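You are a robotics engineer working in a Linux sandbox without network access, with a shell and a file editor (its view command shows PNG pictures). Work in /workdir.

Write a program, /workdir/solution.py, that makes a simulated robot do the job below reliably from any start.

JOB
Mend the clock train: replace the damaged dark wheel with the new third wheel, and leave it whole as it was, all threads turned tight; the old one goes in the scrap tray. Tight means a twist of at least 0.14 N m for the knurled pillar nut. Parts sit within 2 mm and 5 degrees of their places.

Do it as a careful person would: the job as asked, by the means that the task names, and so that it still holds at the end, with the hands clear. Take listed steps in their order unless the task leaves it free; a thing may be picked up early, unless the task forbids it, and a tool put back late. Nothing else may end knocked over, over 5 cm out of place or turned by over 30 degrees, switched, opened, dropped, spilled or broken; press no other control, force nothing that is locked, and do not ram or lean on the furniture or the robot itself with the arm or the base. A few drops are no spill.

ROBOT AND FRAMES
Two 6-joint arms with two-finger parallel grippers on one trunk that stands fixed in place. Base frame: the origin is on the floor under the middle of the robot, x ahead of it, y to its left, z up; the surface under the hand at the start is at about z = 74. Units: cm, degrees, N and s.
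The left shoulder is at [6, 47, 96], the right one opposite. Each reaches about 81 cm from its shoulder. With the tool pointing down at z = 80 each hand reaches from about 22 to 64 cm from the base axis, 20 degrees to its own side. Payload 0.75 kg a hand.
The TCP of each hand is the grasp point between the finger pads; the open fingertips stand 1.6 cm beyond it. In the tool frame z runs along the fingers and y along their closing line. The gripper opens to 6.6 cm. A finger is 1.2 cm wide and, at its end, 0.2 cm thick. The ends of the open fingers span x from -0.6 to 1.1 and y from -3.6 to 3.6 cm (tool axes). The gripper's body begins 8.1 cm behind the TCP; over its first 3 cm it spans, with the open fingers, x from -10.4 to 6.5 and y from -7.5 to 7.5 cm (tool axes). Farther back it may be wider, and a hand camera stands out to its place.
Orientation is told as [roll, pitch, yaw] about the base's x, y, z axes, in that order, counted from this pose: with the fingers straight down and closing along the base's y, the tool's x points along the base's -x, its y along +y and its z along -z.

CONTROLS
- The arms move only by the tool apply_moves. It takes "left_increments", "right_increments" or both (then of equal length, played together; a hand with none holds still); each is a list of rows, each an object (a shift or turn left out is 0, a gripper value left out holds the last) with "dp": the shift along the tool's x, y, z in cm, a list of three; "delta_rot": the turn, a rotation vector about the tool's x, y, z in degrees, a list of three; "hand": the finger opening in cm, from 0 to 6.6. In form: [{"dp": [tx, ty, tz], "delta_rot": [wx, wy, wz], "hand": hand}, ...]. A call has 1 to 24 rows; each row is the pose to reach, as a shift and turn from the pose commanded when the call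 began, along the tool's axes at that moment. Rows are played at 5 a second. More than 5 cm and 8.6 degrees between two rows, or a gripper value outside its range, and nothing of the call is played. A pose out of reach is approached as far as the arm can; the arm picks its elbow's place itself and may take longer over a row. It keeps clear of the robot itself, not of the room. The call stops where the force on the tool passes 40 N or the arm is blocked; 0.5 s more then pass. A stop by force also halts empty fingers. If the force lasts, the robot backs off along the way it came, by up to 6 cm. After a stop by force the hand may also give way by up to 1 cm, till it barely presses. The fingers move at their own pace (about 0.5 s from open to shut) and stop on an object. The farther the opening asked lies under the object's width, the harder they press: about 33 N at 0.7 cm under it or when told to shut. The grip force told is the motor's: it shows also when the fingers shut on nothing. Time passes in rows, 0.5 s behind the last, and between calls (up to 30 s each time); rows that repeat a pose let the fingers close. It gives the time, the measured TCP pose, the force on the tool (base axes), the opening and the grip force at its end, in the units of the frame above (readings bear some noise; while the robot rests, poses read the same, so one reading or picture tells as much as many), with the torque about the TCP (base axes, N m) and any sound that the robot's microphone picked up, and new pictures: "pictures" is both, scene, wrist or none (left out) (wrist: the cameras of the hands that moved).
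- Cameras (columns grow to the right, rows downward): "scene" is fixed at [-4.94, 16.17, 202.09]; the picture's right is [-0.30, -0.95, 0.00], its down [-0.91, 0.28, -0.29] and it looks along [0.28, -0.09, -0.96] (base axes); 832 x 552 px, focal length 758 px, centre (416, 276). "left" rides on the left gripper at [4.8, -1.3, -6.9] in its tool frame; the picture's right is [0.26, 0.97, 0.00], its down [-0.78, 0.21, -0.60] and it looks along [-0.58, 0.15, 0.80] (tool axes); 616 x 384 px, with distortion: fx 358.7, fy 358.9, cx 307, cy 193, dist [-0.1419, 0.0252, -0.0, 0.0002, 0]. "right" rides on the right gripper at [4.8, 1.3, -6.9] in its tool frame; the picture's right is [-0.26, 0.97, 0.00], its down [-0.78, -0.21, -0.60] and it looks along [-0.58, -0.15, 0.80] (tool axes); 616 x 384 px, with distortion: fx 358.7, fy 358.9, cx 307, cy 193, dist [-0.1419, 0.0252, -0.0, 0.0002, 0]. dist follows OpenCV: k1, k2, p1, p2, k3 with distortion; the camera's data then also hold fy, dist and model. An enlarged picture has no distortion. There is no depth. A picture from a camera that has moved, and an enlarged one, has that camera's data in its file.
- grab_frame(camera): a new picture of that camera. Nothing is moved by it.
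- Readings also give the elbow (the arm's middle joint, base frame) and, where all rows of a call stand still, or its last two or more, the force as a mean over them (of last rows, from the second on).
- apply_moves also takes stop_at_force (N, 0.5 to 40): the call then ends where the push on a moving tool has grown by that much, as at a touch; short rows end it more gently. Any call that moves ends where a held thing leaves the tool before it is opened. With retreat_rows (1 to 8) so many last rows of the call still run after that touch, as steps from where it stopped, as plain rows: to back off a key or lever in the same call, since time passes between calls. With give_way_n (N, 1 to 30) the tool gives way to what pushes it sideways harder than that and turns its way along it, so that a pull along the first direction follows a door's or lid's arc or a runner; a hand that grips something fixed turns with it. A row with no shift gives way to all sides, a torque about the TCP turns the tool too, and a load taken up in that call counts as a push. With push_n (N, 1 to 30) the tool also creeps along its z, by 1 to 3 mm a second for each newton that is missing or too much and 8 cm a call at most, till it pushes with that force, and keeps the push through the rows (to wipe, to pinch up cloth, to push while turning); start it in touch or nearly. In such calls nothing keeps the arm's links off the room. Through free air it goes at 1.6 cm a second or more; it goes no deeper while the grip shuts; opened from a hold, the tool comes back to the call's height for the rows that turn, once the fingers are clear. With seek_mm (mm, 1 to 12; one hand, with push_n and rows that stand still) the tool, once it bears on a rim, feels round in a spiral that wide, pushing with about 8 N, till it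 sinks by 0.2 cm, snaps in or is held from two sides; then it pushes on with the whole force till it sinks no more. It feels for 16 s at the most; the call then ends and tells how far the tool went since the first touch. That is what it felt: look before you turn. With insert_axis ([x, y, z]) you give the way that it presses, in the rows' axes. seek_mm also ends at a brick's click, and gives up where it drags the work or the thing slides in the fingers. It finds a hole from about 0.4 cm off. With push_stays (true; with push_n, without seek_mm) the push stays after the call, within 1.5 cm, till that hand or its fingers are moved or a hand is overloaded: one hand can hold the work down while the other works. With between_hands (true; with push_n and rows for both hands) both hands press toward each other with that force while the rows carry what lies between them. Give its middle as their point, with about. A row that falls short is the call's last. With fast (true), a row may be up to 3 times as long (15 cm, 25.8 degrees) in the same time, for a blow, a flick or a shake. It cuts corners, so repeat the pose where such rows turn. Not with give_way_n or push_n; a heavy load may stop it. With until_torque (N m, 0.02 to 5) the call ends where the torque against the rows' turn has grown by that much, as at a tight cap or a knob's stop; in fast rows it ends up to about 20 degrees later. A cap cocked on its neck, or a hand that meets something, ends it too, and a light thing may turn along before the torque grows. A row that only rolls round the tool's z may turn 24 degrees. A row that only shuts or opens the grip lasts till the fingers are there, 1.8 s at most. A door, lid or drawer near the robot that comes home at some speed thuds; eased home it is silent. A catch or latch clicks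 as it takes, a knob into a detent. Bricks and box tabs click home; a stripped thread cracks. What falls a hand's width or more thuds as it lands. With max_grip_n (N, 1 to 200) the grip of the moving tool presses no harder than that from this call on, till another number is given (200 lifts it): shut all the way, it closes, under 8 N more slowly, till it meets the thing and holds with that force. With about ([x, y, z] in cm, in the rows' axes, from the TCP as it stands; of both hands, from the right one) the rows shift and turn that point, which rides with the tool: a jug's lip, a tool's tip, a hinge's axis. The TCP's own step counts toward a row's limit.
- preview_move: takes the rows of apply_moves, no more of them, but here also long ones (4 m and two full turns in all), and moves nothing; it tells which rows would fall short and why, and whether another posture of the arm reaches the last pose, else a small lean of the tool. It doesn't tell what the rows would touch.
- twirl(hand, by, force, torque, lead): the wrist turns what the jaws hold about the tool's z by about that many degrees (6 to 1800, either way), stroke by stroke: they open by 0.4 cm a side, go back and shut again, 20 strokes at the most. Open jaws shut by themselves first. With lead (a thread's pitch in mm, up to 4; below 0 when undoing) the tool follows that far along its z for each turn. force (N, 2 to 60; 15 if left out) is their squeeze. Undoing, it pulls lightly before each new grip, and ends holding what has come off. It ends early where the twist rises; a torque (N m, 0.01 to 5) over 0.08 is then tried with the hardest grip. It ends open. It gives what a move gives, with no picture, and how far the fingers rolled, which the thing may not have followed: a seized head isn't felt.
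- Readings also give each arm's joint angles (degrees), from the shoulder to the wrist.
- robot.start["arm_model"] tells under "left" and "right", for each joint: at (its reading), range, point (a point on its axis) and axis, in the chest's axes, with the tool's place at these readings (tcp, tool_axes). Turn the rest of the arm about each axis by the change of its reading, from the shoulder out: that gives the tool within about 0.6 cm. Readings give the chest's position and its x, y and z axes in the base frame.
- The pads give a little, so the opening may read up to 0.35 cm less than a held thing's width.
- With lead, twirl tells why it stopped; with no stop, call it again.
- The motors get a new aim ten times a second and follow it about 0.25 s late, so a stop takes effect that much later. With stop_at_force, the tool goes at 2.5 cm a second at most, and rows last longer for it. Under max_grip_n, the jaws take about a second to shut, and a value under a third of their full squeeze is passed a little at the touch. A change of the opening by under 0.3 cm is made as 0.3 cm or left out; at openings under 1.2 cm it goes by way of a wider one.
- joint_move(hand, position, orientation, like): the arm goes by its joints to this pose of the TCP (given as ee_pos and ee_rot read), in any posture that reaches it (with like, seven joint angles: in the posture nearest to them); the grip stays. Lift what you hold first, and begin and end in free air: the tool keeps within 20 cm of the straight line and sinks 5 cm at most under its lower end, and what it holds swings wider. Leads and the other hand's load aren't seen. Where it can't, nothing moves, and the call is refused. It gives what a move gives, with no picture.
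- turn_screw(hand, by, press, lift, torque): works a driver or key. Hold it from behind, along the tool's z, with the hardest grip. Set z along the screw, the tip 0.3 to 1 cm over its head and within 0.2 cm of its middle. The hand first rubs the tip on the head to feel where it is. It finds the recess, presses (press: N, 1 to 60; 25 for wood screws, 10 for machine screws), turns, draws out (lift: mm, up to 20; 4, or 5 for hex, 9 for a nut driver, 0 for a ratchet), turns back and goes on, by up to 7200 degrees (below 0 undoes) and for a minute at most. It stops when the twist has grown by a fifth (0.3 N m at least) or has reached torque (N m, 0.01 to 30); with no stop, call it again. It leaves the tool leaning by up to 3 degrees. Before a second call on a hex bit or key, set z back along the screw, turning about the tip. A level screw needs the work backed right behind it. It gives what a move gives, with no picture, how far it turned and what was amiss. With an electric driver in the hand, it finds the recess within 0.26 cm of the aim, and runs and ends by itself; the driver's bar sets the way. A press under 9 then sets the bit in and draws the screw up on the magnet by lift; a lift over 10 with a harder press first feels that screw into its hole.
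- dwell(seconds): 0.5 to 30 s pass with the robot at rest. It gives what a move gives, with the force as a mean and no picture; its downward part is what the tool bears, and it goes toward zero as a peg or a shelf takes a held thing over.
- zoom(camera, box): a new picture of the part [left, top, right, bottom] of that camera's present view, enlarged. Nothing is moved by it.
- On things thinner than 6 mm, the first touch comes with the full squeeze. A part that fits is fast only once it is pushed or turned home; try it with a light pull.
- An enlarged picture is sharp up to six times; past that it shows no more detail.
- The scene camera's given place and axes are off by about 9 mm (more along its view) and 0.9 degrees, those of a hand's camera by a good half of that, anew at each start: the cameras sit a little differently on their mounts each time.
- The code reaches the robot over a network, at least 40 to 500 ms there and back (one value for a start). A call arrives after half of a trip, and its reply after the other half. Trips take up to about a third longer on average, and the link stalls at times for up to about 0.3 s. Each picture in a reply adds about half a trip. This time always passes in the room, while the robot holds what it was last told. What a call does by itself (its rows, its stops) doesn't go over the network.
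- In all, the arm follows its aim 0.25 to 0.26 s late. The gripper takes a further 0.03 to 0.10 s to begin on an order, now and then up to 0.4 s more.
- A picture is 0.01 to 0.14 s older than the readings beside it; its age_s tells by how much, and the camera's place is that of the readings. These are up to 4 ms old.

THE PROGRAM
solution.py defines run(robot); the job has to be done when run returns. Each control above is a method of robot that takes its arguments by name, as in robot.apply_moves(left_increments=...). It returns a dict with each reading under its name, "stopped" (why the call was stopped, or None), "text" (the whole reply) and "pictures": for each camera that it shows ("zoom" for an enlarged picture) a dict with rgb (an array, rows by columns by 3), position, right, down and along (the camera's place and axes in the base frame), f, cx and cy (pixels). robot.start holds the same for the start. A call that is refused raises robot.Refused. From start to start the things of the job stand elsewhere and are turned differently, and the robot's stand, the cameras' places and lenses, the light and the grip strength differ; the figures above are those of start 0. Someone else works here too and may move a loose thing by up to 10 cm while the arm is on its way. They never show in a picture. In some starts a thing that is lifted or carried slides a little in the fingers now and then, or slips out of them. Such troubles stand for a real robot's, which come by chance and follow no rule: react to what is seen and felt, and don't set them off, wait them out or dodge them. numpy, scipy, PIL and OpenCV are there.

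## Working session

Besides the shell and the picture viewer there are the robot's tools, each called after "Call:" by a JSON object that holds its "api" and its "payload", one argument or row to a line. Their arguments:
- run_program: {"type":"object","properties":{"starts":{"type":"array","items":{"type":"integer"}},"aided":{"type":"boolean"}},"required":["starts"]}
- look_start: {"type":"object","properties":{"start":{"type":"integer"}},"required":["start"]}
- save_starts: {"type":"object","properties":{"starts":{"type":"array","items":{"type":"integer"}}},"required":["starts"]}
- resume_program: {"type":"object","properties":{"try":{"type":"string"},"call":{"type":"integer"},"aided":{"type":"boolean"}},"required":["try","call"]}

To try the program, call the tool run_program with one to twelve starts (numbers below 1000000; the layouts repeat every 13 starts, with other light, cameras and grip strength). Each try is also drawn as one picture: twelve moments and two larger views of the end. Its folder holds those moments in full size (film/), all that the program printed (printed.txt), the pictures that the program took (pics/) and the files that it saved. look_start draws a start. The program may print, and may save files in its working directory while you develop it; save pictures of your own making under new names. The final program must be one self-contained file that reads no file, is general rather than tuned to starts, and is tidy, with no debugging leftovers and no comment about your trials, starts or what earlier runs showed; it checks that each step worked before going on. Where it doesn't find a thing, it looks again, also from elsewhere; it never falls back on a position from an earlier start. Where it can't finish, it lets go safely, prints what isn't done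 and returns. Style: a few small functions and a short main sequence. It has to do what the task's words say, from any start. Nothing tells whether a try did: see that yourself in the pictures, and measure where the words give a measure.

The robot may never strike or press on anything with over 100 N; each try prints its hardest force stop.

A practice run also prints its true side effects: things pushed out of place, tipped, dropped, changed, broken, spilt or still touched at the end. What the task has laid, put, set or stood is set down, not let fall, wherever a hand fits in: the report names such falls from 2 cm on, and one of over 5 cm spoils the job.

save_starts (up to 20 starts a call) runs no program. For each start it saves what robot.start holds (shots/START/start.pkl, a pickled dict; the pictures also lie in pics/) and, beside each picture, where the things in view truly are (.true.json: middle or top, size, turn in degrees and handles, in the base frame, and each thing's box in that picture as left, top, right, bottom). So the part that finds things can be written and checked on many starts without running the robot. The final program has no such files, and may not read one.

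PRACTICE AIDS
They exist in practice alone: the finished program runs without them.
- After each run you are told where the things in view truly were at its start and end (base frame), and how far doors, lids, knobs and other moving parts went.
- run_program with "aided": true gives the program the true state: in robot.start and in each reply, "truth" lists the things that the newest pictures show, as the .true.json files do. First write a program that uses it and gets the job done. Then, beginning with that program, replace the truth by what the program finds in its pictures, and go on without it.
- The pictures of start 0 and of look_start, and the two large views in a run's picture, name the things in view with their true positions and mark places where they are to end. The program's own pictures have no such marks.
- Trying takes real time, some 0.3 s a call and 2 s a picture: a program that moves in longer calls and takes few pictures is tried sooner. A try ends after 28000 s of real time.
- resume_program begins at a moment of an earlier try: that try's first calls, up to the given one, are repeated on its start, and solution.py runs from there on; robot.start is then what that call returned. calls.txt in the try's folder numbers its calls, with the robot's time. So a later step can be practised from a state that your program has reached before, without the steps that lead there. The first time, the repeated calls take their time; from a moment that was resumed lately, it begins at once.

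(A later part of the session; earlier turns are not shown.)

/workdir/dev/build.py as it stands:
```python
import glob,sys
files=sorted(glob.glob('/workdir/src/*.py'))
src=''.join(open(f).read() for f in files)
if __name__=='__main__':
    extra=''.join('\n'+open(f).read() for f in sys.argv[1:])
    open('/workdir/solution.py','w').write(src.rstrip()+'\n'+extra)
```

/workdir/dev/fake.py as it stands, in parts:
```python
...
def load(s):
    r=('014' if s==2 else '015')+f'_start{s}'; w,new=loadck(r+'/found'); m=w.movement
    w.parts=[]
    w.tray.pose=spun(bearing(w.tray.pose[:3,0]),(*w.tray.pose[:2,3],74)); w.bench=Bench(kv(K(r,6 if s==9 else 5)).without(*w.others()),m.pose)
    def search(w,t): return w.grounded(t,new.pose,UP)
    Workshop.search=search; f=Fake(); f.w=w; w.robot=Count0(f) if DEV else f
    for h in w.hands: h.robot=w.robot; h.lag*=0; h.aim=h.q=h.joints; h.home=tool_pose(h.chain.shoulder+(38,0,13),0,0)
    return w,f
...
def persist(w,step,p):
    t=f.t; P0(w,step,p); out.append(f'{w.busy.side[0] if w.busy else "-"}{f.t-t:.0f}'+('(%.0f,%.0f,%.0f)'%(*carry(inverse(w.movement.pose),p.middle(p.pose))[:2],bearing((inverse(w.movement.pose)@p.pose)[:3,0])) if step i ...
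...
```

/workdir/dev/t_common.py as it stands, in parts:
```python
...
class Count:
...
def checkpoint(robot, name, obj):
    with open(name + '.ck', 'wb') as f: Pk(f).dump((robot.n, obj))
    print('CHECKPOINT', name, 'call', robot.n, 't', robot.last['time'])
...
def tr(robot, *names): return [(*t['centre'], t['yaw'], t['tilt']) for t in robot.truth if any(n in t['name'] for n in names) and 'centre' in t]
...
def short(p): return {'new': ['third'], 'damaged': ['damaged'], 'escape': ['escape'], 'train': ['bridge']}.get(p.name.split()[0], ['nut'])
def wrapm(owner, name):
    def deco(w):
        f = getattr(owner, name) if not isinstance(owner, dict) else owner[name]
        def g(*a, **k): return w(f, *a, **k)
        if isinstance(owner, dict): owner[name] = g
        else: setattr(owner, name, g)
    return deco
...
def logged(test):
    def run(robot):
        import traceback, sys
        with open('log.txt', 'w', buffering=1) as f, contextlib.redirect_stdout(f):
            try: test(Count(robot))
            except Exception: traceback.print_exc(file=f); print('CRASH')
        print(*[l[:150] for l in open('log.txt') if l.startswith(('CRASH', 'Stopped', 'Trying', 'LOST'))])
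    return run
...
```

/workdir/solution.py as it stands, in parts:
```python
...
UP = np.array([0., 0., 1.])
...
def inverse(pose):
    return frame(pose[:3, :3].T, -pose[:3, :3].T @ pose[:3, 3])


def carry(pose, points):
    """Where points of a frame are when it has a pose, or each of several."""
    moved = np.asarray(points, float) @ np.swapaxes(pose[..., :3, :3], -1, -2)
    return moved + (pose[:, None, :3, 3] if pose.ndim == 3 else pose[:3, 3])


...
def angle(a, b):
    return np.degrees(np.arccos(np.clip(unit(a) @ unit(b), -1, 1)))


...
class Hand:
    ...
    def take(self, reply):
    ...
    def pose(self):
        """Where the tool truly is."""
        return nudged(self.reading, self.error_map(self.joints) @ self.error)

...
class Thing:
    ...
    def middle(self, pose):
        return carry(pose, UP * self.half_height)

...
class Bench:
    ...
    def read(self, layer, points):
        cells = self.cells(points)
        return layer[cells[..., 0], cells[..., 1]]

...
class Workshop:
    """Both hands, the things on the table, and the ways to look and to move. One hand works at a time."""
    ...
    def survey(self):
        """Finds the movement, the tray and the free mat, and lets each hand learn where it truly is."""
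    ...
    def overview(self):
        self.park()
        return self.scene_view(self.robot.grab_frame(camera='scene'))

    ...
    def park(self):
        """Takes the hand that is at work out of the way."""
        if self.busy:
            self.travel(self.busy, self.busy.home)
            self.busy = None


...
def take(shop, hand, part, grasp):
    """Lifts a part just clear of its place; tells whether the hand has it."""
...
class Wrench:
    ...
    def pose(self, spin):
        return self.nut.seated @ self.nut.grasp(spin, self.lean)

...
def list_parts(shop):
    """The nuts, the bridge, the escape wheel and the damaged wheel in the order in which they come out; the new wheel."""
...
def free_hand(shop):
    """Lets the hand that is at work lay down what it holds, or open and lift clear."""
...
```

```bash
cd /workdir && cat > dev/t15.py <<'EOF'
# forced slips
import glob, random
SL = dict(due=None, part=None, left={}, n=0, rng=random.Random(1))
apply0 = Count.__getattr__
def getattr2(s, k):
    g = apply0(s, k)
    if k != 'apply_moves': return g
    def moves(**kw):
        side = 'left' if 'left_increments' in kw else 'right'; rows = kw[side + '_increments']; w = SL.get('w')
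        h = w and [h for h in w.hands if h.side == side][0]
        if not h or h.part is None: SL['part'] = None; return g(**kw)
        if SL['part'] is not h.part:
            SL['part'] = h.part; SL['due'] = None
            if SL['left'].get(h.part.name, 0) > 0: SL['due'] = s.last['time'] + min(.4 + SL['rng'].expovariate(1 / 3), 9)
        if SL['due'] is None or 'push_n' in kw or 'hand' in rows[0]: return g(**kw)
        i = max(0, int((SL['due'] - s.last['time']) / .2))
        if i >= len(rows): return g(**kw)
        SL['due'] = None; SL['left'][h.part.name] -= 1; SL['n'] += 1
        rows = [dict(r, **({'hand': h.part.width + 1.} if j >= i else {})) for j, r in enumerate((rows + rows[-1:])[:min(24, i + 2)])]
        g(**{**kw, side + '_increments': rows}); r = dict(g(**{side + '_increments': [{'hand': 0.}] * 2})); r['stopped'] = 'forced slip'
        h.take(r); SL['at'] = carry(inverse(w.movement.pose), h.part.middle(h.pose @ h.hold)); SL['fresh'] = True
        return r
    return moves
Count.__getattr__ = getattr2
@wrapm(globals(), 'find_again')
def _(f, w, part):
    w.overview(); T = tr(w.robot, *short(part)); Mi = inverse(w.movement.pose) @ w.robot.W
    print('DROP', part.name, 'from', SL.get('at') if SL.pop('fresh', 0) else 'natural', 'truth', [(np.round(carry(Mi, t[:3]), 1).tolist(), t[4]) for t in T], 'base', [np.round(t[:2]).tolist() for t in T])
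    print('   wheels', [(t['name'][:3], t['tilt']) for t in w.robot.truth if ('wheel' in t['name'] or 'barrel' in t['name']) and t.get('tilt')])
    checkpoint(w.robot, 'drop%d' % SL['n'], w); f(w, part); print('   found', part.fitted, carry(inverse(w.movement.pose), part.middle(part.pose)), 'tilt %.0f' % angle(part.pose[:3, 2], UP))
def number(robot):
    for p in glob.glob('/workdir/shots/1??/start.pkl'):
        st = pickle.load(open(p, 'rb'))
        if np.allclose(st['left_ee_pos'], robot.start['left_ee_pos'], atol=.05) and np.allclose(st['right_ee_pos'], robot.start['right_ee_pos'], atol=.05): return int(p.split('/')[-2])
    return int(robot.start['left_ee_pos'][0] * 100)
def test(robot):
    n = number(robot); SL['rng'].seed(n + SEED); focus = FOCUS(n); print('FOCUS', n, focus)
    w = Workshop(robot); w.survey(); P = list_parts(w); SL['w'] = w
    def do(step, i, slips=0):
        SL['left'] = {P[i].name: slips}; persist(w, step, P[i])
    try:
        if focus == 'nut':
            do(take_out, 0, 2); do(take_out, 1, 2)
            for i in (0, 1, 0, 1): do(take_out, i, 2)
        else:
            do(take_out, 0); do(take_out, 1)
            if focus == 'wheel': do(take_out, 2)
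            i = 2 if focus == 'bridge' else 3
            for _ in range(3): do(fit if not P[i].fitted else take_out, i, 1); do(fit, i, 1)
    except Failed as e: print('Stopped', e)
    free_hand(w); w.park(); w.overview()
SEED = 0; FOCUS = lambda n: ['nut', 'bridge', 'wheel'][n % 3]
run = logged(test)
EOF
python3 dev/build.py dev/t_common.py dev/t15.py && python3 -c "
import ast;ast.parse(open('solution.py').read())"; python3 dev/fake.py 0 5 | cut -c1-230; ls shots | tr '\n' ' '; sed -n 58,80p dev/fake.py | cut -c1-200
```

```text
0 sim 623 calls 271 cpu 13 l85(-24,-12,-142) r91(16,-12,148) l29(1,-11,0) <esc 0.50 48,26 az90> l29(-23,10,141) -41 <new 1.25 48,17 az120> l58 l31 l32 r110 l110
5 sim 582 calls 253 cpu 12 l86(-18,10,-150) r91(17,-12,156) r24(-1,-11,-0) <esc 0.50 24,-31 az14> r27(23,-14,10) -36 l28 r34 r32 r105 l110
0 1 10 100 101 102 103 104 105 106 107 108 109 11 110 111 112 113 114 115 116 117 118 119 12 120 121 122 123 124 125 126 127 128 129 13 130 131 132 133 134 135 136 137 138 139 14 140 141 142 143 144 145 146 15 16 17 18 19 2 20 21 22 23 24 25 3 4 5 6 7 8 9 R0=resting_pose; SP=[]
def resting_pose(w,h,part,g,holds,spare):
    p=R0(w,h,part,g,holds,spare)
    if p is not None and isinstance(part,Wheel) and holds and h.part: out.append('<%s %.2f %.0f,%.0f az%.0f>'%(part.name[:3],spare,*part.middle(p)[:2],bearing(p[:3,2])))
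    return p
W=Workshop; P0=persist
def persist(w,step,p):
    t=f.t; P0(w,step,p); out.append(f'{w.busy.side[0] if w.busy else "-"}{f.t-t:.0f}'+('(%.0f,%.0f,%.0f)'%(*carry(inverse(w.movement.pose),p.middle(p.pose))[:2],bearing((inverse(w.movement.pose)@p.pos
for s in [int(a) for a in sys.argv[1:]] or range(13):
    Workshop=W; w,f=load(s); Workshop=lambda r:w; out=[]; t=time.time()
    try: run(f)
    except Exception: traceback.print_exc(limit=-4)
    print(s,'sim %.0f calls %d cpu %.0f'%(f.t,f.n,time.time()-t),*out,flush=True)
```

Call:
{"api": "run_program", "payload": {
  "starts": [100,101,102,103,104,105,106,107,108,109,110,111],
  "aided": true
}}

```text
start 100: the program ran to its end; ended at 829 s after 409 calls; force stops 0; side effects: none; picture: runs/042_start100/film.png
truly, at the start (base frame, cm): spring barrel middle [50.7, -10.8, 78.9], turned -135.0 degrees; centre wheel middle [48.1, -13.5, 78.9], turned -135.0 degrees; third wheel middle [38.3, -9.0, 75.7], turned -97.0 degrees; escape wheel middle [43.8, -17.7, 78.9], turned -135.0 degrees; train bridge middle [47.7, -13.8, 81.8], turned -135.0 degrees; knurled pillar nut middle [53.9, -7.6, 82.7], turned -135.0 degrees; knurled pillar nut middle [41.6, -19.9, 82.7], turned -135.0 degrees; damaged dark wheel middle [45.8, -15.7, 78.9], turned -135.0 degrees; scrap top [36.3, -27.9, 74.4], turned 133.0 degrees; scrap tray middle [36.3, -27.9, 75.2], turned 133.0 degrees; wheel block middle [59.4, 1.4, 75.0], turned -135.0 degrees
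truly, at the end (base frame, cm): spring barrel middle [50.7, -10.8, 78.9], turned -135.0 degrees; centre wheel middle [48.1, -13.5, 78.9], turned -135.0 degrees; third wheel middle [38.3, -9.0, 75.7], turned -97.0 degrees; escape wheel middle [43.8, -17.7, 78.9], turned -135.0 degrees; train bridge middle [47.8, -13.8, 81.8], turned -135.0 degrees; knurled pillar nut middle [48.0, 5.1, 74.7], turned -135.0 degrees; knurled pillar nut middle [28.2, -19.0, 74.7], turned -74.0 degrees; damaged dark wheel middle [45.8, -15.7, 78.9], turned -135.0 degrees; scrap top [36.3, -27.9, 74.4], turned 133.0 degrees; scrap tray middle [36.3, -27.9, 75.2], turned 133.0 degrees
Trying again: the train bridge slipped out of the fingers.
 Trying again: the train bridge slipped out of the fingers.
 Trying again: the train bridge slipped out of the fingers.
 Trying again: the train bridge slipped out of the fingers.
 Trying again: the train bridge slipped out of the fingers.
 Trying again: the train bridge slipped out of the fingers.

start 101: the program ran to its end; ended at 797 s after 419 calls; force stops 0; side effects: none; picture: runs/042_start101/film.png
truly, at the start (base frame, cm): spring barrel middle [54.2, -7.3, 78.9], turned -135.0 degrees; centre wheel middle [51.6, -9.9, 78.9], turned -135.0 degrees; third wheel middle [51.5, 0.7, 75.8], turned 143.0 degrees; escape wheel middle [47.3, -14.2, 78.9], turned -135.0 degrees; train bridge middle [51.3, -10.3, 81.8], turned -135.0 degrees; knurled pillar nut middle [57.4, -4.1, 82.7], turned -135.0 degrees; knurled pillar nut middle [45.1, -16.4, 82.7], turned -135.0 degrees; damaged dark wheel middle [49.3, -12.2, 78.9], turned -135.0 degrees; scrap top [34.6, -22.6, 74.4], turned -135.0 degrees; scrap tray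 middle [34.6, -22.6, 75.2], turned -135.0 degrees; wheel block middle [62.9, 4.9, 75.0], turned -135.0 degrees
truly, at the end (base frame, cm): spring barrel middle [54.2, -7.3, 78.9], turned -135.0 degrees; centre wheel middle [51.6, -9.9, 78.9], turned -135.0 degrees; third wheel middle [51.5, 0.7, 75.8], turned 143.0 degrees; escape wheel middle [46.2, -13.6, 77.4], turned -157.0 degrees; train bridge middle [33.2, -8.7, 74.2], turned -136.0 degrees; knurled pillar nut middle [43.5, 0.5, 74.7], turned -112.0 degrees; knurled pillar nut middle [43.2, -31.1, 74.7], turned -76.0 degrees; damaged dark wheel middle [49.2, -11.7, 78.9], turned -136.0 degrees; scrap top [34.6, -22.6, 74.4], turned -135.0 degrees; scrap tray middle [34.6, -22.6, 75.2], turned -135.0 degrees
Trying again: the escape wheel slipped out of the fingers.
 Trying again: the escape wheel could not be picked up.
 Trying again: the escape wheel could not be picked up.
 Stopped the escape wheel could not be picked up

start 102: the program ran to its end; ended at 140 s after 69 calls; force stops 0; side effects: none; picture: runs/042_start102/film.png
truly, at the start (base frame, cm): spring barrel middle [38.5, 8.2, 78.9], turned -90.0 degrees; centre wheel middle [38.5, 4.5, 78.9], turned -90.0 degrees; third wheel middle [43.9, 7.3, 76.9], turned 176.0 degrees; escape wheel middle [38.5, -1.6, 78.9], turned -90.0 degrees; train bridge middle [38.5, 4.0, 81.8], turned -90.0 degrees; knurled pillar nut middle [38.5, 12.7, 82.7], turned -90.0 degrees; knurled pillar nut middle [38.5, -4.7, 82.7], turned -90.0 degrees; damaged dark wheel middle [38.5, 1.2, 78.9], turned -90.0 degrees; scrap top [35.5, -16.5, 74.4], turned -90.0 degrees; scrap tray middle [35.5, -16.5, 75.2], turned -90.0 degrees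; wheel block middle [36.0, 23.0, 75.0], turned -90.0 degrees; leaflet middle [62.0, 15.7, 87.3], turned -85.0 degrees; sweep hand middle [25.5, 43.5, 76.1], turned -90.0 degrees
truly, at the end (base frame, cm): spring barrel middle [38.5, 8.2, 78.9], turned -90.0 degrees; centre wheel middle [38.5, 4.5, 78.9], turned -90.0 degrees; third wheel middle [43.9, 7.3, 76.9], turned 176.0 degrees; escape wheel middle [38.5, -1.6, 78.9], turned -90.0 degrees; train bridge middle [38.5, 4.0, 81.8], turned -90.0 degrees; knurled pillar nut middle [32.0, 22.7, 76.7], turned 146.0 degrees; knurled pillar nut middle [38.5, -4.7, 82.7], turned -90.0 degrees; damaged dark wheel middle [38.5, 1.2, 78.9], turned -90.0 degrees; scrap top [35.5, -16.5, 74.4], turned -90.0 degrees; glazed clock bezel middle [42.0, 54.5, 74.7], turned -90.0 degrees; hour stud middle [27.9, 59.8, 76.1], turned -90.0 degrees; long clock hand middle [25.9, 49.0, 76.0], turned -90.0 degrees; short clock hand middle [25.0, 54.5, 76.0], turned -90.0 degrees; sweep hand middle [25.5, 43.5, 76.1], turned -90.0 degrees; hands board middle [25.7, 53.0, 75.0], turned -90.0 degrees; hour stud middle [23.5, 59.8, 76.1], turned -90.0 degrees
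truly, parts that move: light switch rocker turns from -7 (shut) to 7 (open) degrees: 7 at the start, 7 to 7 on the way, 7 at the end
Trying again: the first pillar nut slipped out of the fingers.
 Trying again: the first pillar nut slipped out of the fingers.
 Trying again: the first pillar nut lies out of reach.
 Stopped the first pillar nut lies out of reach

start 103: the program ran to its end; ended at 752 s after 376 calls; force stops 0; side effects: none; picture: runs/042_start103/film.png
truly, at the start (base frame, cm): spring barrel middle [38.5, 8.2, 78.9], turned -90.0 degrees; centre wheel middle [38.5, 4.5, 78.9], turned -90.0 degrees; third wheel middle [48.9, 17.0, 75.7], turned 48.0 degrees; escape wheel middle [38.5, -1.6, 78.9], turned -90.0 degrees; train bridge middle [38.5, 4.0, 81.8], turned -90.0 degrees; knurled pillar nut middle [38.5, 12.7, 82.7], turned -90.0 degrees; knurled pillar nut middle [38.5, -4.7, 82.7], turned -90.0 degrees; damaged dark wheel middle [38.5, 1.3, 78.9], turned -90.0 degrees; scrap top [35.5, -16.5, 74.4], turned -90.0 degrees; scrap tray middle [35.5, -16.5, 75.2], turned -90.0 degrees; wheel block middle [36.0, 23.0, 75.0], turned -90.0 degrees; sweep hand middle [25.5, 43.5, 76.1], turned -90.0 degrees; leaflet middle [65.9, 5.2, 87.3], turned -97.0 degrees; long clock hand middle [25.8, 49.0, 76.0], turned -90.0 degrees
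truly, at the end (base frame, cm): spring barrel middle [38.5, 8.2, 78.9], turned -90.0 degrees; centre wheel middle [38.5, 4.5, 78.9], turned -90.0 degrees; third wheel middle [48.9, 17.0, 75.7], turned 48.0 degrees; escape wheel middle [38.5, -1.6, 78.9], turned -90.0 degrees; train bridge middle [38.5, 4.0, 81.8], turned -90.0 degrees; knurled pillar nut middle [48.5, 24.4, 74.7], turned -17.0 degrees; knurled pillar nut middle [47.9, -17.3, 74.7], turned -2.0 degrees; damaged dark wheel middle [38.5, 1.3, 78.9], turned -90.0 degrees; scrap top [35.5, -16.5, 74.4], turned -90.0 degrees; glazed clock bezel middle [42.0, 54.5, 74.7], turned -90.0 degrees; long clock hand middle [25.8, 49.0, 76.0], turned -90.0 degrees; hour stud middle [27.9, 59.8, 76.1], turned -90.0 degrees; sweep hand middle [25.5, 43.5, 76.1], turned -90.0 degrees; short clock hand middle [24.9, 54.5, 76.0], turned -90.0 degrees; hands board middle [25.7, 53.0, 75.0], turned -90.0 degrees; hour stud middle [23.5, 59.8, 76.1], turned -90.0 degrees
Trying again: the train bridge slipped out of the fingers.
 Trying again: the train bridge slipped out of the fingers.
 Trying again: the train bridge slipped out of the fingers.
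 Trying again: the train bridge slipped out of the fingers.
 Trying again: the train bridge slipped out of the fingers.

start 104: the program ran to its end; ended at 808 s after 458 calls; force stops 0; side effects: none; picture: runs/042_start104/film.png
truly, at the start (base frame, cm): spring barrel middle [38.5, 8.2, 78.9], turned -90.0 degrees; centre wheel middle [38.5, 4.5, 78.9], turned -90.0 degrees; third wheel middle [30.8, 16.9, 75.7], turned 88.0 degrees; escape wheel middle [38.5, -1.6, 78.9], turned -90.0 degrees; train bridge middle [38.5, 4.0, 81.8], turned -90.0 degrees; knurled pillar nut middle [38.5, 12.7, 82.7], turned -90.0 degrees; knurled pillar nut middle [38.5, -4.7, 82.7], turned -90.0 degrees; damaged dark wheel middle [38.5, 1.2, 78.9], turned -90.0 degrees; scrap top [35.5, -16.5, 74.4], turned -90.0 degrees; wheel block middle [36.0, 23.0, 75.0], turned -90.0 degrees; scrap tray middle [35.5, -16.5, 75.2], turned -90.0 degrees; leaflet middle [60.8, 6.8, 87.3], turned -101.0 degrees; sweep hand middle [25.5, 43.5, 76.1], turned -90.0 degrees; long clock hand middle [25.9, 49.0, 76.0], turned -90.0 degrees; glazed clock bezel middle [42.0, 54.5, 74.7], turned -90.0 degrees
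truly, at the end (base frame, cm): spring barrel middle [38.5, 8.2, 78.9], turned -90.0 degrees; centre wheel middle [38.5, 4.5, 78.9], turned -90.0 degrees; third wheel middle [30.8, 16.9, 75.7], turned 88.0 degrees; escape wheel middle [40.3, 1.0, 78.7], turned 135.0 degrees; train bridge middle [27.5, -2.1, 74.2], turned 75.0 degrees; knurled pillar nut middle [27.6, 9.9, 74.7], turned 15.0 degrees; knurled pillar nut middle [47.1, -21.7, 74.7], turned -45.0 degrees; damaged dark wheel middle [39.1, 1.5, 78.9], turned -85.0 degrees; scrap top [35.5, -16.5, 74.4], turned -90.0 degrees; glazed clock bezel middle [42.0, 54.5, 74.7], turned -90.0 degrees; long clock hand middle [25.9, 49.0, 76.0], turned -90.0 degrees; hour stud middle [27.9, 59.8, 76.1], turned -90.0 degrees; sweep hand middle [25.5, 43.5, 76.1], turned -90.0 degrees; short clock hand middle [25.0, 54.5, 76.0], turned -90.0 degrees; hands board middle [25.7, 53.0, 75.0], turned -90.0 degrees; hour stud middle [23.5, 59.8, 76.1], turned -90.0 degrees
Trying again: the escape wheel slipped out of the fingers.
 Trying again: the escape wheel slipped out of the fingers.
 Trying again: the escape wheel slipped out of the fingers.
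 Trying again: the escape wheel could not be picked up.
 Trying again: the escape wheel could not be picked up.
 Stopped the escape wheel could not be picked up

start 105: the program ran to its end; ended at 609 s after 378 calls; force stops 0; side effects: none; picture: runs/042_start105/film.png
truly, at the start (base frame, cm): spring barrel middle [38.5, 8.2, 78.9], turned -90.0 degrees; centre wheel middle [38.5, 4.5, 78.9], turned -90.0 degrees; third wheel middle [46.3, -2.5, 75.8], turned 167.0 degrees; escape wheel middle [38.5, -1.6, 78.9], turned -90.0 degrees; train bridge middle [38.5, 4.0, 81.8], turned -90.0 degrees; knurled pillar nut middle [38.5, 12.7, 82.7], turned -90.0 degrees; knurled pillar nut middle [38.5, -4.7, 82.7], turned -90.0 degrees; damaged dark wheel middle [38.5, 1.3, 78.9], turned -90.0 degrees; scrap top [35.5, -16.5, 74.4], turned -90.0 degrees; wheel block middle [36.0, 23.0, 75.0], turned -90.0 degrees; scrap tray middle [35.5, -16.5, 75.2], turned -90.0 degrees; sweep hand middle [25.5, 43.5, 76.1], turned -90.0 degrees; leaflet middle [68.1, 7.6, 87.3], turned -86.0 degrees; glazed clock bezel middle [42.0, 54.5, 74.7], turned -90.0 degrees; hands board middle [25.7, 53.0, 75.0], turned -90.0 degrees
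truly, at the end (base frame, cm): spring barrel middle [38.5, 8.2, 78.9], turned -90.0 degrees; centre wheel middle [38.5, 4.5, 78.9], turned -90.0 degrees; third wheel middle [46.3, -2.5, 75.8], turned 167.0 degrees; escape wheel middle [38.5, -1.6, 78.9], turned -90.0 degrees; train bridge middle [38.5, 4.0, 81.8], turned -90.0 degrees; knurled pillar nut middle [48.9, 20.9, 74.7], turned -91.0 degrees; knurled pillar nut middle [48.8, -11.7, 74.7], turned -29.0 degrees; damaged dark wheel middle [38.5, 1.3, 78.9], turned -90.0 degrees; scrap top [35.5, -16.5, 74.4], turned -90.0 degrees; glazed clock bezel middle [42.0, 54.5, 74.7], turned -90.0 degrees; long clock hand middle [25.8, 49.0, 76.0], turned -90.0 degrees; sweep hand middle [25.5, 43.5, 76.1], turned -90.0 degrees; hour stud middle [27.9, 59.8, 76.1], turned -90.0 degrees; short clock hand middle [24.9, 54.5, 76.0], turned -90.0 degrees; hands board middle [25.7, 53.0, 75.0], turned -90.0 degrees; wheel block middle [36.0, 23.0, 75.0], turned -90.0 degrees
Trying again: the first pillar nut slipped out of the fingers.
 Trying again: the first pillar nut slipped out of the fingers.
 Trying again: the second pillar nut slipped out of the fingers.
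 Trying again: the first pillar nut slipped out of the fingers.
 Trying again: the first pillar nut slipped out of the fingers.
 Trying again: the second pillar nut slipped out of the fingers.
 Trying again: the second pillar nut slipped out of the fingers.
 Trying again: the first pillar nut slipped out of the fingers.
 Trying again: the first pillar nut slipped out of the fingers.
 Trying again: the second pillar nut slipped out of the fingers.
 Trying again: the second pillar nut slipped out of the fingers.

start 106: the program ran to its end; ended at 792 s after 491 calls; force stops 0; side effects: none; picture: runs/042_start106/film.png
truly, at the start (base frame, cm): spring barrel middle [54.2, -7.3, 78.9], turned -135.0 degrees; centre wheel middle [51.6, -9.9, 78.9], turned -135.0 degrees; third wheel middle [50.6, 18.2, 75.7], turned 56.0 degrees; escape wheel middle [47.3, -14.2, 78.9], turned -135.0 degrees; train bridge middle [51.3, -10.3, 81.8], turned -135.0 degrees; knurled pillar nut middle [57.4, -4.1, 82.7], turned -135.0 degrees; knurled pillar nut middle [45.1, -16.4, 82.7], turned -135.0 degrees; damaged dark wheel middle [49.3, -12.2, 78.9], turned -135.0 degrees; scrap top [34.6, -22.6, 74.4], turned -135.0 degrees; scrap tray middle [34.6, -22.6, 75.2], turned -135.0 degrees; leaflet middle [72.5, -24.0, 87.3], turned -151.0 degrees; wheel block middle [55.6, 10.5, 75.0], turned -129.0 degrees
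truly, at the end (base frame, cm): spring barrel middle [54.2, -7.3, 78.9], turned -135.0 degrees; centre wheel middle [51.6, -9.9, 78.9], turned -135.0 degrees; third wheel middle [50.6, 18.2, 75.7], turned 56.0 degrees; escape wheel middle [47.3, -14.2, 78.9], turned -135.0 degrees; train bridge middle [51.3, -10.2, 81.8], turned -135.0 degrees; knurled pillar nut middle [44.4, 1.5, 74.7], turned -57.0 degrees; knurled pillar nut middle [27.8, -12.4, 74.7], turned -51.0 degrees; damaged dark wheel middle [49.3, -12.2, 78.9], turned -135.0 degrees; scrap top [34.6, -22.6, 74.4], turned -135.0 degrees; scrap tray middle [34.6, -22.6, 75.2], turned -135.0 degrees
Trying again: the train bridge slipped out of the fingers.
 Trying again: the train bridge slipped out of the fingers.
 Trying again: the train bridge slipped out of the fingers.
 Trying again: the train bridge slipped out of the fingers.
 Trying again: the train bridge slipped out of the fingers.
 Trying again: the train bridge slipped out of the fingers.

start 107: the program ran to its end; ended at 855 s after 516 calls; force stops 0; side effects: ct escape on the floor; picture: runs/042_start107/film.png
truly, at the start (base frame, cm): spring barrel middle [54.2, -7.3, 78.9], turned -135.0 degrees; centre wheel middle [51.6, -9.9, 78.9], turned -135.0 degrees; third wheel middle [49.4, 7.2, 75.7], turned -51.0 degrees; escape wheel middle [47.3, -14.2, 78.9], turned -135.0 degrees; train bridge middle [51.3, -10.3, 81.8], turned -135.0 degrees; knurled pillar nut middle [57.4, -4.1, 82.7], turned -135.0 degrees; knurled pillar nut middle [45.1, -16.4, 82.7], turned -135.0 degrees; damaged dark wheel middle [49.3, -12.2, 78.9], turned -135.0 degrees; scrap top [34.6, -22.6, 74.4], turned -135.0 degrees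; scrap tray middle [34.6, -22.6, 75.2], turned -135.0 degrees; leaflet middle [69.8, -27.8, 87.3], turned -116.0 degrees; wheel block middle [62.9, 4.9, 75.0], turned -135.0 degrees
truly, at the end (base frame, cm): spring barrel middle [54.2, -7.3, 78.9], turned -135.0 degrees; centre wheel middle [51.6, -9.9, 78.9], turned -135.0 degrees; third wheel middle [49.4, 7.2, 75.7], turned -51.0 degrees; train bridge middle [41.0, -4.0, 74.2], turned -150.0 degrees; knurled pillar nut middle [43.8, 3.7, 74.7], turned -90.0 degrees; knurled pillar nut middle [45.5, -29.4, 74.7], turned -137.0 degrees; damaged dark wheel middle [49.3, -12.2, 78.9], turned -135.0 degrees; scrap top [34.6, -22.6, 74.4], turned -135.0 degrees; leaflet middle [69.8, -27.8, 87.3], turned -116.0 degrees; scrap tray middle [34.6, -22.6, 75.2], turned -135.0 degrees; sweep hand middle [70.0, 26.9, 76.1], turned -135.0 degrees
Trying again: the escape wheel slipped out of the fingers.
 Trying again: the escape wheel slipped out of the fingers.
 Trying again: the escape wheel slipped out of the fingers.
 Trying again: the escape wheel could not be picked up.
 Trying again: the escape wheel could not be picked up.
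 Stopped the escape wheel could not be picked up

start 108: the program ran to its end; ended at 405 s after 207 calls; force stops 0; side effects: none; picture: runs/042_start108/film.png
truly, at the start (base frame, cm): spring barrel middle [38.5, 8.2, 78.9], turned -90.0 degrees; centre wheel middle [38.5, 4.5, 78.9], turned -90.0 degrees; third wheel middle [28.4, 9.8, 75.7], turned 100.0 degrees; escape wheel middle [38.5, -1.6, 78.9], turned -90.0 degrees; train bridge middle [38.5, 4.0, 81.8], turned -90.0 degrees; knurled pillar nut middle [38.5, 12.7, 82.7], turned -90.0 degrees; knurled pillar nut middle [38.5, -4.7, 82.7], turned -90.0 degrees; damaged dark wheel middle [38.5, 1.3, 78.9], turned -90.0 degrees; scrap top [42.8, -13.3, 74.4], turned -91.0 degrees; scrap tray middle [42.8, -13.3, 75.2], turned -91.0 degrees; wheel block middle [36.0, 23.0, 75.0], turned -90.0 degrees; leaflet middle [66.9, 10.4, 87.3], turned -97.0 degrees; sweep hand middle [25.5, 43.5, 76.1], turned -90.0 degrees
truly, at the end (base frame, cm): spring barrel middle [38.5, 8.2, 78.9], turned -90.0 degrees; centre wheel middle [38.5, 4.5, 78.9], turned -90.0 degrees; third wheel middle [28.4, 9.8, 75.7], turned 100.0 degrees; escape wheel middle [38.5, -1.6, 78.9], turned -90.0 degrees; train bridge middle [38.5, 4.0, 81.8], turned -90.0 degrees; knurled pillar nut middle [38.5, -4.7, 82.7], turned -90.0 degrees; damaged dark wheel middle [38.5, 1.3, 78.9], turned -90.0 degrees; scrap top [42.8, -13.3, 74.4], turned -91.0 degrees; glazed clock bezel middle [42.0, 54.5, 74.7], turned -90.0 degrees; long clock hand middle [25.8, 49.0, 76.0], turned -90.0 degrees; sweep hand middle [25.5, 43.5, 76.1], turned -90.0 degrees; hour stud middle [27.9, 59.8, 76.1], turned -90.0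 degrees; short clock hand middle [24.9, 54.5, 76.0], turned -90.0 degrees; hands board middle [25.7, 53.0, 75.0], turned -90.0 degrees; wheel block middle [36.0, 23.0, 75.0], turned -90.0 degrees; hour stud middle [23.5, 59.8, 76.1], turned -90.0 degrees
Trying again: the first pillar nut slipped out of the fingers.
 Trying again: the first pillar nut lies out of reach.
 Trying again: the first pillar nut could not be picked up.
 Stopped the first pillar nut could not be picked up

start 109: the program ran to its end; ended at 660 s after 415 calls; force stops 0; side effects: none; picture: runs/042_start109/film.png
truly, at the start (base frame, cm): spring barrel middle [38.5, -1.8, 78.9], turned -90.0 degrees; centre wheel middle [38.5, -5.5, 78.9], turned -90.0 degrees; third wheel middle [33.7, 23.4, 75.7], turned 78.0 degrees; escape wheel middle [38.5, -11.6, 78.9], turned -90.0 degrees; train bridge middle [38.5, -6.0, 81.8], turned -90.0 degrees; knurled pillar nut middle [38.5, 2.7, 82.7], turned -90.0 degrees; knurled pillar nut middle [38.5, -14.7, 82.7], turned -90.0 degrees; damaged dark wheel middle [38.5, -8.8, 78.9], turned -90.0 degrees; scrap top [35.5, -26.5, 74.4], turned -90.0 degrees; wheel block middle [36.0, 13.0, 75.0], turned -90.0 degrees; scrap tray middle [35.5, -26.5, 75.2], turned -90.0 degrees; sweep hand middle [25.5, 33.5, 76.1], turned -90.0 degrees; long clock hand middle [25.9, 39.0, 76.0], turned -90.0 degrees; leaflet middle [65.5, -8.2, 87.3], turned -99.0 degrees; hands board middle [25.7, 43.0, 75.0], turned -90.0 degrees; short clock hand middle [25.0, 44.5, 76.0], turned -90.0 degrees
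truly, at the end (base frame, cm): spring barrel middle [38.5, -1.8, 78.9], turned -90.0 degrees; centre wheel middle [38.5, -5.5, 78.9], turned -90.0 degrees; third wheel middle [33.7, 23.4, 75.7], turned 78.0 degrees; escape wheel middle [37.9, -11.8, 78.9], turned -89.0 degrees; train bridge middle [38.5, -6.0, 81.8], turned -90.0 degrees; knurled pillar nut middle [49.9, 18.4, 74.7], turned 153.0 degrees; knurled pillar nut middle [49.7, -30.6, 74.7], turned -90.0 degrees; damaged dark wheel middle [39.1, -8.8, 78.9], turned -89.0 degrees; scrap top [35.5, -26.5, 74.4], turned -90.0 degrees; glazed clock bezel middle [42.0, 44.5, 74.7], turned -90.0 degrees; hour stud middle [27.9, 49.8, 76.1], turned -90.0 degrees; leaflet middle [66.4, 63.5, 87.3], turned -90.0 degrees; wooden clock case middle [42.9, 63.5, 75.1], turned -90.0 degrees; short clock hand middle [25.0, 44.5, 76.0], turned -90.0 degrees; long clock hand middle [25.9, 39.0, 76.0], turned -90.0 degrees; hands board middle [25.7, 43.0, 75.0], turned -90.0 degrees
Trying again: the first pillar nut slipped out of the fingers.
 Trying again: the train bridge slipped out of the fingers.
 Trying again: the train bridge slipped out of the fingers.
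 Trying again: the train bridge slipped out of the fingers.
 Trying again: the train bridge slipped out of the fingers.
 Trying again: the train bridge slipped out of the fingers.
 Trying again: the train bridge slipped out of the fingers.

start 110: the program ran to its end; ended at 821 s after 483 calls; force stops 0; side effects: none; picture: runs/042_start110/film.png
truly, at the start (base frame, cm): spring barrel middle [38.5, 8.2, 78.9], turned -90.0 degrees; centre wheel middle [38.5, 4.5, 78.9], turned -90.0 degrees; third wheel middle [47.5, 6.8, 75.7], turned -34.0 degrees; escape wheel middle [38.5, -1.6, 78.9], turned -90.0 degrees; train bridge middle [38.5, 4.0, 81.8], turned -90.0 degrees; knurled pillar nut middle [38.5, 12.7, 82.7], turned -90.0 degrees; knurled pillar nut middle [38.5, -4.7, 82.7], turned -90.0 degrees; damaged dark wheel middle [38.5, 1.2, 78.9], turned -90.0 degrees; scrap top [35.5, -16.5, 74.4], turned -90.0 degrees; scrap tray middle [35.5, -16.5, 75.2], turned -90.0 degrees; wheel block middle [36.0, 23.0, 75.0], turned -90.0 degrees; leaflet middle [67.4, 8.0, 87.3], turned -86.0 degrees; sweep hand middle [25.5, 43.5, 76.1], turned -90.0 degrees
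truly, at the end (base frame, cm): spring barrel middle [38.5, 8.2, 78.9], turned -90.0 degrees; centre wheel middle [38.5, 4.5, 78.9], turned -90.0 degrees; third wheel middle [47.5, 6.8, 75.7], turned -34.0 degrees; escape wheel middle [38.5, -1.6, 78.9], turned -117.0 degrees; train bridge middle [27.0, 2.8, 74.2], turned -91.0 degrees; knurled pillar nut middle [48.0, 20.7, 74.7], turned -1.0 degrees; knurled pillar nut middle [47.8, -13.4, 74.7], turned -72.0 degrees; damaged dark wheel middle [38.8, 1.5, 78.9], turned -92.0 degrees; scrap top [35.5, -16.5, 74.4], turned -90.0 degrees; glazed clock bezel middle [42.0, 54.5, 74.7], turned -90.0 degrees; long clock hand middle [25.9, 49.0, 76.0], turned -90.0 degrees; sweep hand middle [25.5, 43.5, 76.1], turned -90.0 degrees; short clock hand middle [25.0, 54.5, 76.0], turned -90.0 degrees; hands board middle [25.7, 53.0, 75.0], turned -90.0 degrees; leaflet middle [66.4, 73.5, 87.3], turned -90.0 degrees; wooden clock case middle [42.9, 73.5, 75.1], turned -90.0 degrees
Trying again: the escape wheel slipped out of the fingers.
 Trying again: the escape wheel slipped out of the fingers.
 Trying again: the escape wheel slipped out of the fingers.
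 Trying again: the escape wheel slipped out of the fingers.
 Trying again: the escape wheel slipped out of the fingers.
 Trying again: the escape wheel slipped out of the fingers.

start 111: the program ran to its end; ended at 804 s after 414 calls; force stops 0; side effects: none; picture: runs/042_start111/film.png
truly, at the start (base frame, cm): spring barrel middle [50.7, -10.8, 78.9], turned -135.0 degrees; centre wheel middle [48.1, -13.5, 78.9], turned -135.0 degrees; third wheel middle [42.4, -2.3, 75.7], turned -130.0 degrees; escape wheel middle [43.8, -17.7, 78.9], turned -135.0 degrees; train bridge middle [47.7, -13.8, 81.8], turned -135.0 degrees; knurled pillar nut middle [53.9, -7.6, 82.7], turned -135.0 degrees; knurled pillar nut middle [41.6, -19.9, 82.7], turned -135.0 degrees; damaged dark wheel middle [45.8, -15.7, 78.9], turned -135.0 degrees; scrap top [36.9, -27.3, 74.4], turned 47.0 degrees; scrap tray middle [36.9, -27.3, 75.2], turned 47.0 degrees; wheel block middle [59.4, 1.4, 75.0], turned -135.0 degrees; leaflet middle [73.3, -25.6, 87.3], turned -136.0 degrees
truly, at the end (base frame, cm): spring barrel middle [50.7, -10.8, 78.9], turned -135.0 degrees; centre wheel middle [48.1, -13.5, 78.9], turned -135.0 degrees; third wheel middle [42.4, -2.3, 75.7], turned -130.0 degrees; escape wheel middle [43.8, -17.7, 78.9], turned -135.0 degrees; train bridge middle [47.7, -13.8, 81.8], turned -135.0 degrees; knurled pillar nut middle [36.3, -7.7, 74.7], turned -38.0 degrees; knurled pillar nut middle [29.2, -18.0, 74.7], turned -123.0 degrees; damaged dark wheel middle [45.8, -15.7, 78.9], turned -135.0 degrees; scrap top [36.9, -27.3, 74.4], turned 47.0 degrees; scrap tray middle [36.9, -27.3, 75.2], turned 47.0 degrees
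Trying again: the first pillar nut slipped out of the fingers.
 Trying again: the first pillar nut slipped out of the fingers.
 Trying again: the second pillar nut slipped out of the fingers.
 Trying again: the second pillar nut slipped out of the fingers.
 Trying again: the first pillar nut slipped out of the fingers.
 Trying again: the first pillar nut slipped out of the fingers.
 Trying again: the second pillar nut slipped out of the fingers.
 Trying again: the second pillar nut slipped out of the fingers.
 Trying again: the first pillar nut slipped out of the fingers.
 Trying again: the first pillar nut slipped out of the fingers.
 Trying again: the second pillar nut slipped out of the fingers.
 Trying again: the second pillar nut slipped out of the fingers.
```

```bash
cd /workdir
for s in 100 103 106 109 101 104 107 110; do echo "--- $s"; grep -E '^(DROP|   wheels \[\(|   found|Stopped|CRASH|==)' runs/042_start$s/log.txt | grep -v '== take_out .* nut' | sed -e 's/train bridge//; s/escape wheel//; s/ base .*//; s/  */ /g' | cut -c1-130 | awk '/^==/{printf "\n%s ", $2; next}{printf "%s", $0}'; echo; done
```

```text
--- 100

take_out DROP from [-0.22 0.03 9.59] truth [([0.0, 0.0, 7.8], 0)] wheels [('thi', 60)] found True [ 0. -0. 7.8] tilt 0
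fit DROP from [ 7.86 -15.28 4.52] truth [([8.1, -15.1, 0.2], 0)] wheels [('thi', 60)] found False [ 8.08 -15.16 0.2 ] tilt 0
take_out DROP from [ -1.69 -16.23 4.74] truth [([-1.6, -16.5, 0.2], 0)] wheels [('thi', 60)] found False [ -1.59 -16.43 0.2 ] tilt 0
fit DROP from [ -2.09 -12.55 12.81] truth [([-1.8, -16.0, 0.2], 0)] wheels [('thi', 60)] found False [ -1.81 -16.05 0.2 ] tilt 0
take_out DROP from [ -1.78 -16.24 4.44] truth [([-1.8, -16.3, 0.2], 0)] wheels [('thi', 60)] found False [ -1.75 -16.31 0.2 ] tilt 0
fit DROP from [ -1.94 -16.28 4.78] truth [([-1.9, -16.2, 0.2], 0)] wheels [('thi', 60)] found False [ -1.85 -16.18 0.2 ] tilt 0
--- 103

take_out 
fit DROP from [ 0.41 -11.09 4.38] truth [([0.3, -11.0, 0.2], 0)] wheels [('thi', 60)] found False [ 0.34 -10.98 0.2 ] tilt 0
take_out DROP from [ 0.1 -11.33 4.57] truth [([0.3, -11.4, 0.2], 0)] wheels [('thi', 60)] found False [ 0.28 -11.46 0.2 ] tilt 0
fit DROP from [ 0.65 -3.65 11.94] truth [([0.8, -11.1, 0.2], 0)] wheels [('thi', 60)] found False [ 0.79 -11.12 0.2 ] tilt 0
take_out DROP from [-0.1 -0.05 13.02] truth [([0.0, 0.0, 7.8], 0)] wheels [('thi', 60)] found True [0. 0. 7.8] tilt 0
fit DROP from [ 0.7 -10.46 1.89] truth [([1.3, -10.2, 0.2], 0)] wheels [('thi', 60)] found False [ 1.31 -10.24 0.2 ] tilt 0
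--- 106

take_out DROP from [ 5. -11.03 4.88] truth [([5.2, -11.0, 0.2], 0)] wheels [('thi', 60)] found False [ 5.24 -10.93 0.2 ] tilt 0
fit DROP from [0.03 0. 9.78] truth [([0.0, 0.0, 7.8], 0)] wheels [('thi', 60)] found True [0. 0. 7.8] tilt 0
take_out DROP from [-0.13 -0.03 9.55] truth [([0.1, -0.1, 7.8], 0)] wheels [('thi', 60)] found True [0. 0. 7.8] tilt 0
fit DROP from [-0.16 0.06 9.59] truth [([-0.1, -0.1, 7.8], 0)] wheels [('thi', 60)] found True [0. 0. 7.8] tilt 0
take_out DROP from [ 4.97 -10.95 3.07] truth [([4.9, -11.0, 0.2], 0)] wheels [('thi', 60)] found False [ 4.89 -10.91 0.2 ] tilt 0
fit DROP from [ 6.16 -11.74 2. ] truth [([6.3, -11.7, 0.2], 0)] wheels [('thi', 60)] found False [ 6.34 -11.58 0.2 ] tilt 0
--- 109
DROP first pillar nut from natural truth [([-24.3, 11.3, 0.7], 0), ([8.7, 0.0, 8.7], 0)] wheels [('thi', 60)] found False [-24.07 11.07 0.7 ] tilt 0
take_out DROP from [-0.32 0.18 13.02] truth [([0.0, 0.0, 7.8], 0)] wheels [('thi', 60)] found True [0. 0. 7.8] tilt 0
fit DROP from [-0.93 -9.77 4.74] truth [([-1.0, -9.8, 0.2], 0)] wheels [('thi', 60)] found False [-1.01 -9.83 0.2 ] tilt 0
take_out DROP from [ -0.46 -10.06 6.67] truth [([-0.5, -10.6, 0.2], 0)] wheels [('thi', 60)] found False [ -0.53 -10.61 0.2 ] tilt 0
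fit DROP from [-0.99 -9.5 2.09] truth [([-1.2, -9.4, 0.2], 0)] wheels [('thi', 60)] found False [-1.24 -9.44 0.2 ] tilt 0
take_out DROP from [-0.65 -9.74 12.97] truth [([-0.6, -9.6, 0.2], 180)] wheels [('cen', 10), ('thi', 60), ('esc', 12), ('dam', 11)] found False [-0.59 -9.66 0.2 ] tilt 0
fit DROP from [-0.07 0.16 9.69] truth [([-1.1, 10.8, 0.2], 180)] wheels [('thi', 60), ('esc', 12), ('dam', 11)] found False [-1.06 10.72 0.2 ] tilt 0
--- 101

take_out 
take_out DROP from [ 5.68 0.08 13.45] truth [([5.9, -1.3, 3.4], 70)] wheels [('thi', 59), ('esc', 70), ('dam', 11)] found True [5.58 0. 4.9 ] tilt 0DROP from natural truth [([5.9, -1.3, 3.4], 70)] wheels [('thi', 59), ('esc', 70), ('dam', 11)] found True [5.58 0. 4.9 ] tilt 0DROP from natural truth [([5.9, -1.3, 3.4], 70)] wheels [('thi', 59), ('esc', 70), ('dam', 11)] found True [5.58 0. 4.9 ] tilt 0Stopped the could not be picked up
--- 104

take_out 
take_out DROP from [-20.67 10.27 10.7 ] truth [([-14.6, 10.0, 1.2], 70)] wheels [('thi', 60), ('esc', 70)] found False [-14.7 9.91 1.43] tilt 67
fit DROP from [-1.04 3.46 12.62] truth [([-11.8, 12.7, 1.2], 71)] wheels [('thi', 60), ('esc', 71)] found False [-11.84 12.63 1.4 ] tilt 68
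take_out DROP from [ 0.71 2.58 14.19] truth [([3.2, 1.8, 4.7], 43)] wheels [('thi', 60), ('esc', 43), ('dam', 11)] found True [5.58 0. 4.9 ] tilt 0DROP from natural truth [([3.0, 1.8, 4.7], 42)] wheels [('thi', 60), ('esc', 42), ('dam', 12)] found True [5.58 0. 4.9 ] tilt 0DROP from natural truth [([3.0, 1.8, 4.7], 42)] wheels [('thi', 60), ('esc', 42), ('dam', 12)] found True [5.58 0. 4.9 ] tilt 0Stopped the could not be picked up
--- 107

take_out 
take_out DROP from [5.16 0.12 9.23] truth [([6.1, 0.0, 4.9], 10)] wheels [('thi', 60), ('esc', 10)] found True [5.58 0. 4.9 ] tilt 0DROP from natural truth [([20.0, -12.8, 1.2], 70)] wheels [('thi', 60), ('esc', 70)] found False [ 19.85 -12.79 1.29] tilt 72
fit DROP from [23.03 10.72 10.82] truth [([-36.6, 13.9, -72.8], 70)] wheels [('thi', 60), ('esc', 70)] found True [5.58 0. 4.9 ] tilt 0DROP from natural truth [] wheels [('thi', 60)] found True [5.58 0. 4.9 ] tilt 0DROP from natural truth [] wheels [('thi', 60)] found True [5.58 0. 4.9 ] tilt 0Stopped the could not be picked up
--- 110

take_out 
take_out DROP from [-12.46 -11.6 4.8 ] truth [([-15.3, -11.8, 1.2], 70)] wheels [('thi', 60), ('esc', 70)] found False [-15.16 -11.9 1.31] tilt 73
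fit DROP from [ 8.48 10.64 4.81] truth [([6.3, 11.5, 1.2], 70)] wheels [('thi', 60), ('esc', 70)] found False [ 6.38 11.59 1.33] tilt 73
take_out DROP from [-6.56 -8.62 10.47] truth [([13.0, -10.7, 1.2], 70)] wheels [('thi', 60), ('esc', 70), ('dam', 7)] found False [ 12.79 -10.76 1.29] tilt 72
fit DROP from [ 20.81 -13.37 5.3 ] truth [([22.0, -13.7, 1.2], 70)] wheels [('thi', 60), ('esc', 70), ('dam', 7)] found False [ 21.83 -13.75 1.3 ] tilt 72
take_out DROP from [ 5.85 -0.01 12.38] truth [([5.6, 0.0, 4.9], 0)] wheels [('thi', 60), ('dam', 7)] found True [5.58 0. 4.9 ] tilt 0
fit DROP from [-12.33 -11.34 5.37] truth [([-13.8, -11.3, 1.2], 70)] wheels [('thi', 60), ('esc', 70), ('dam', 7)] found False [-13.74 -11.44 1.31] tilt 73
```

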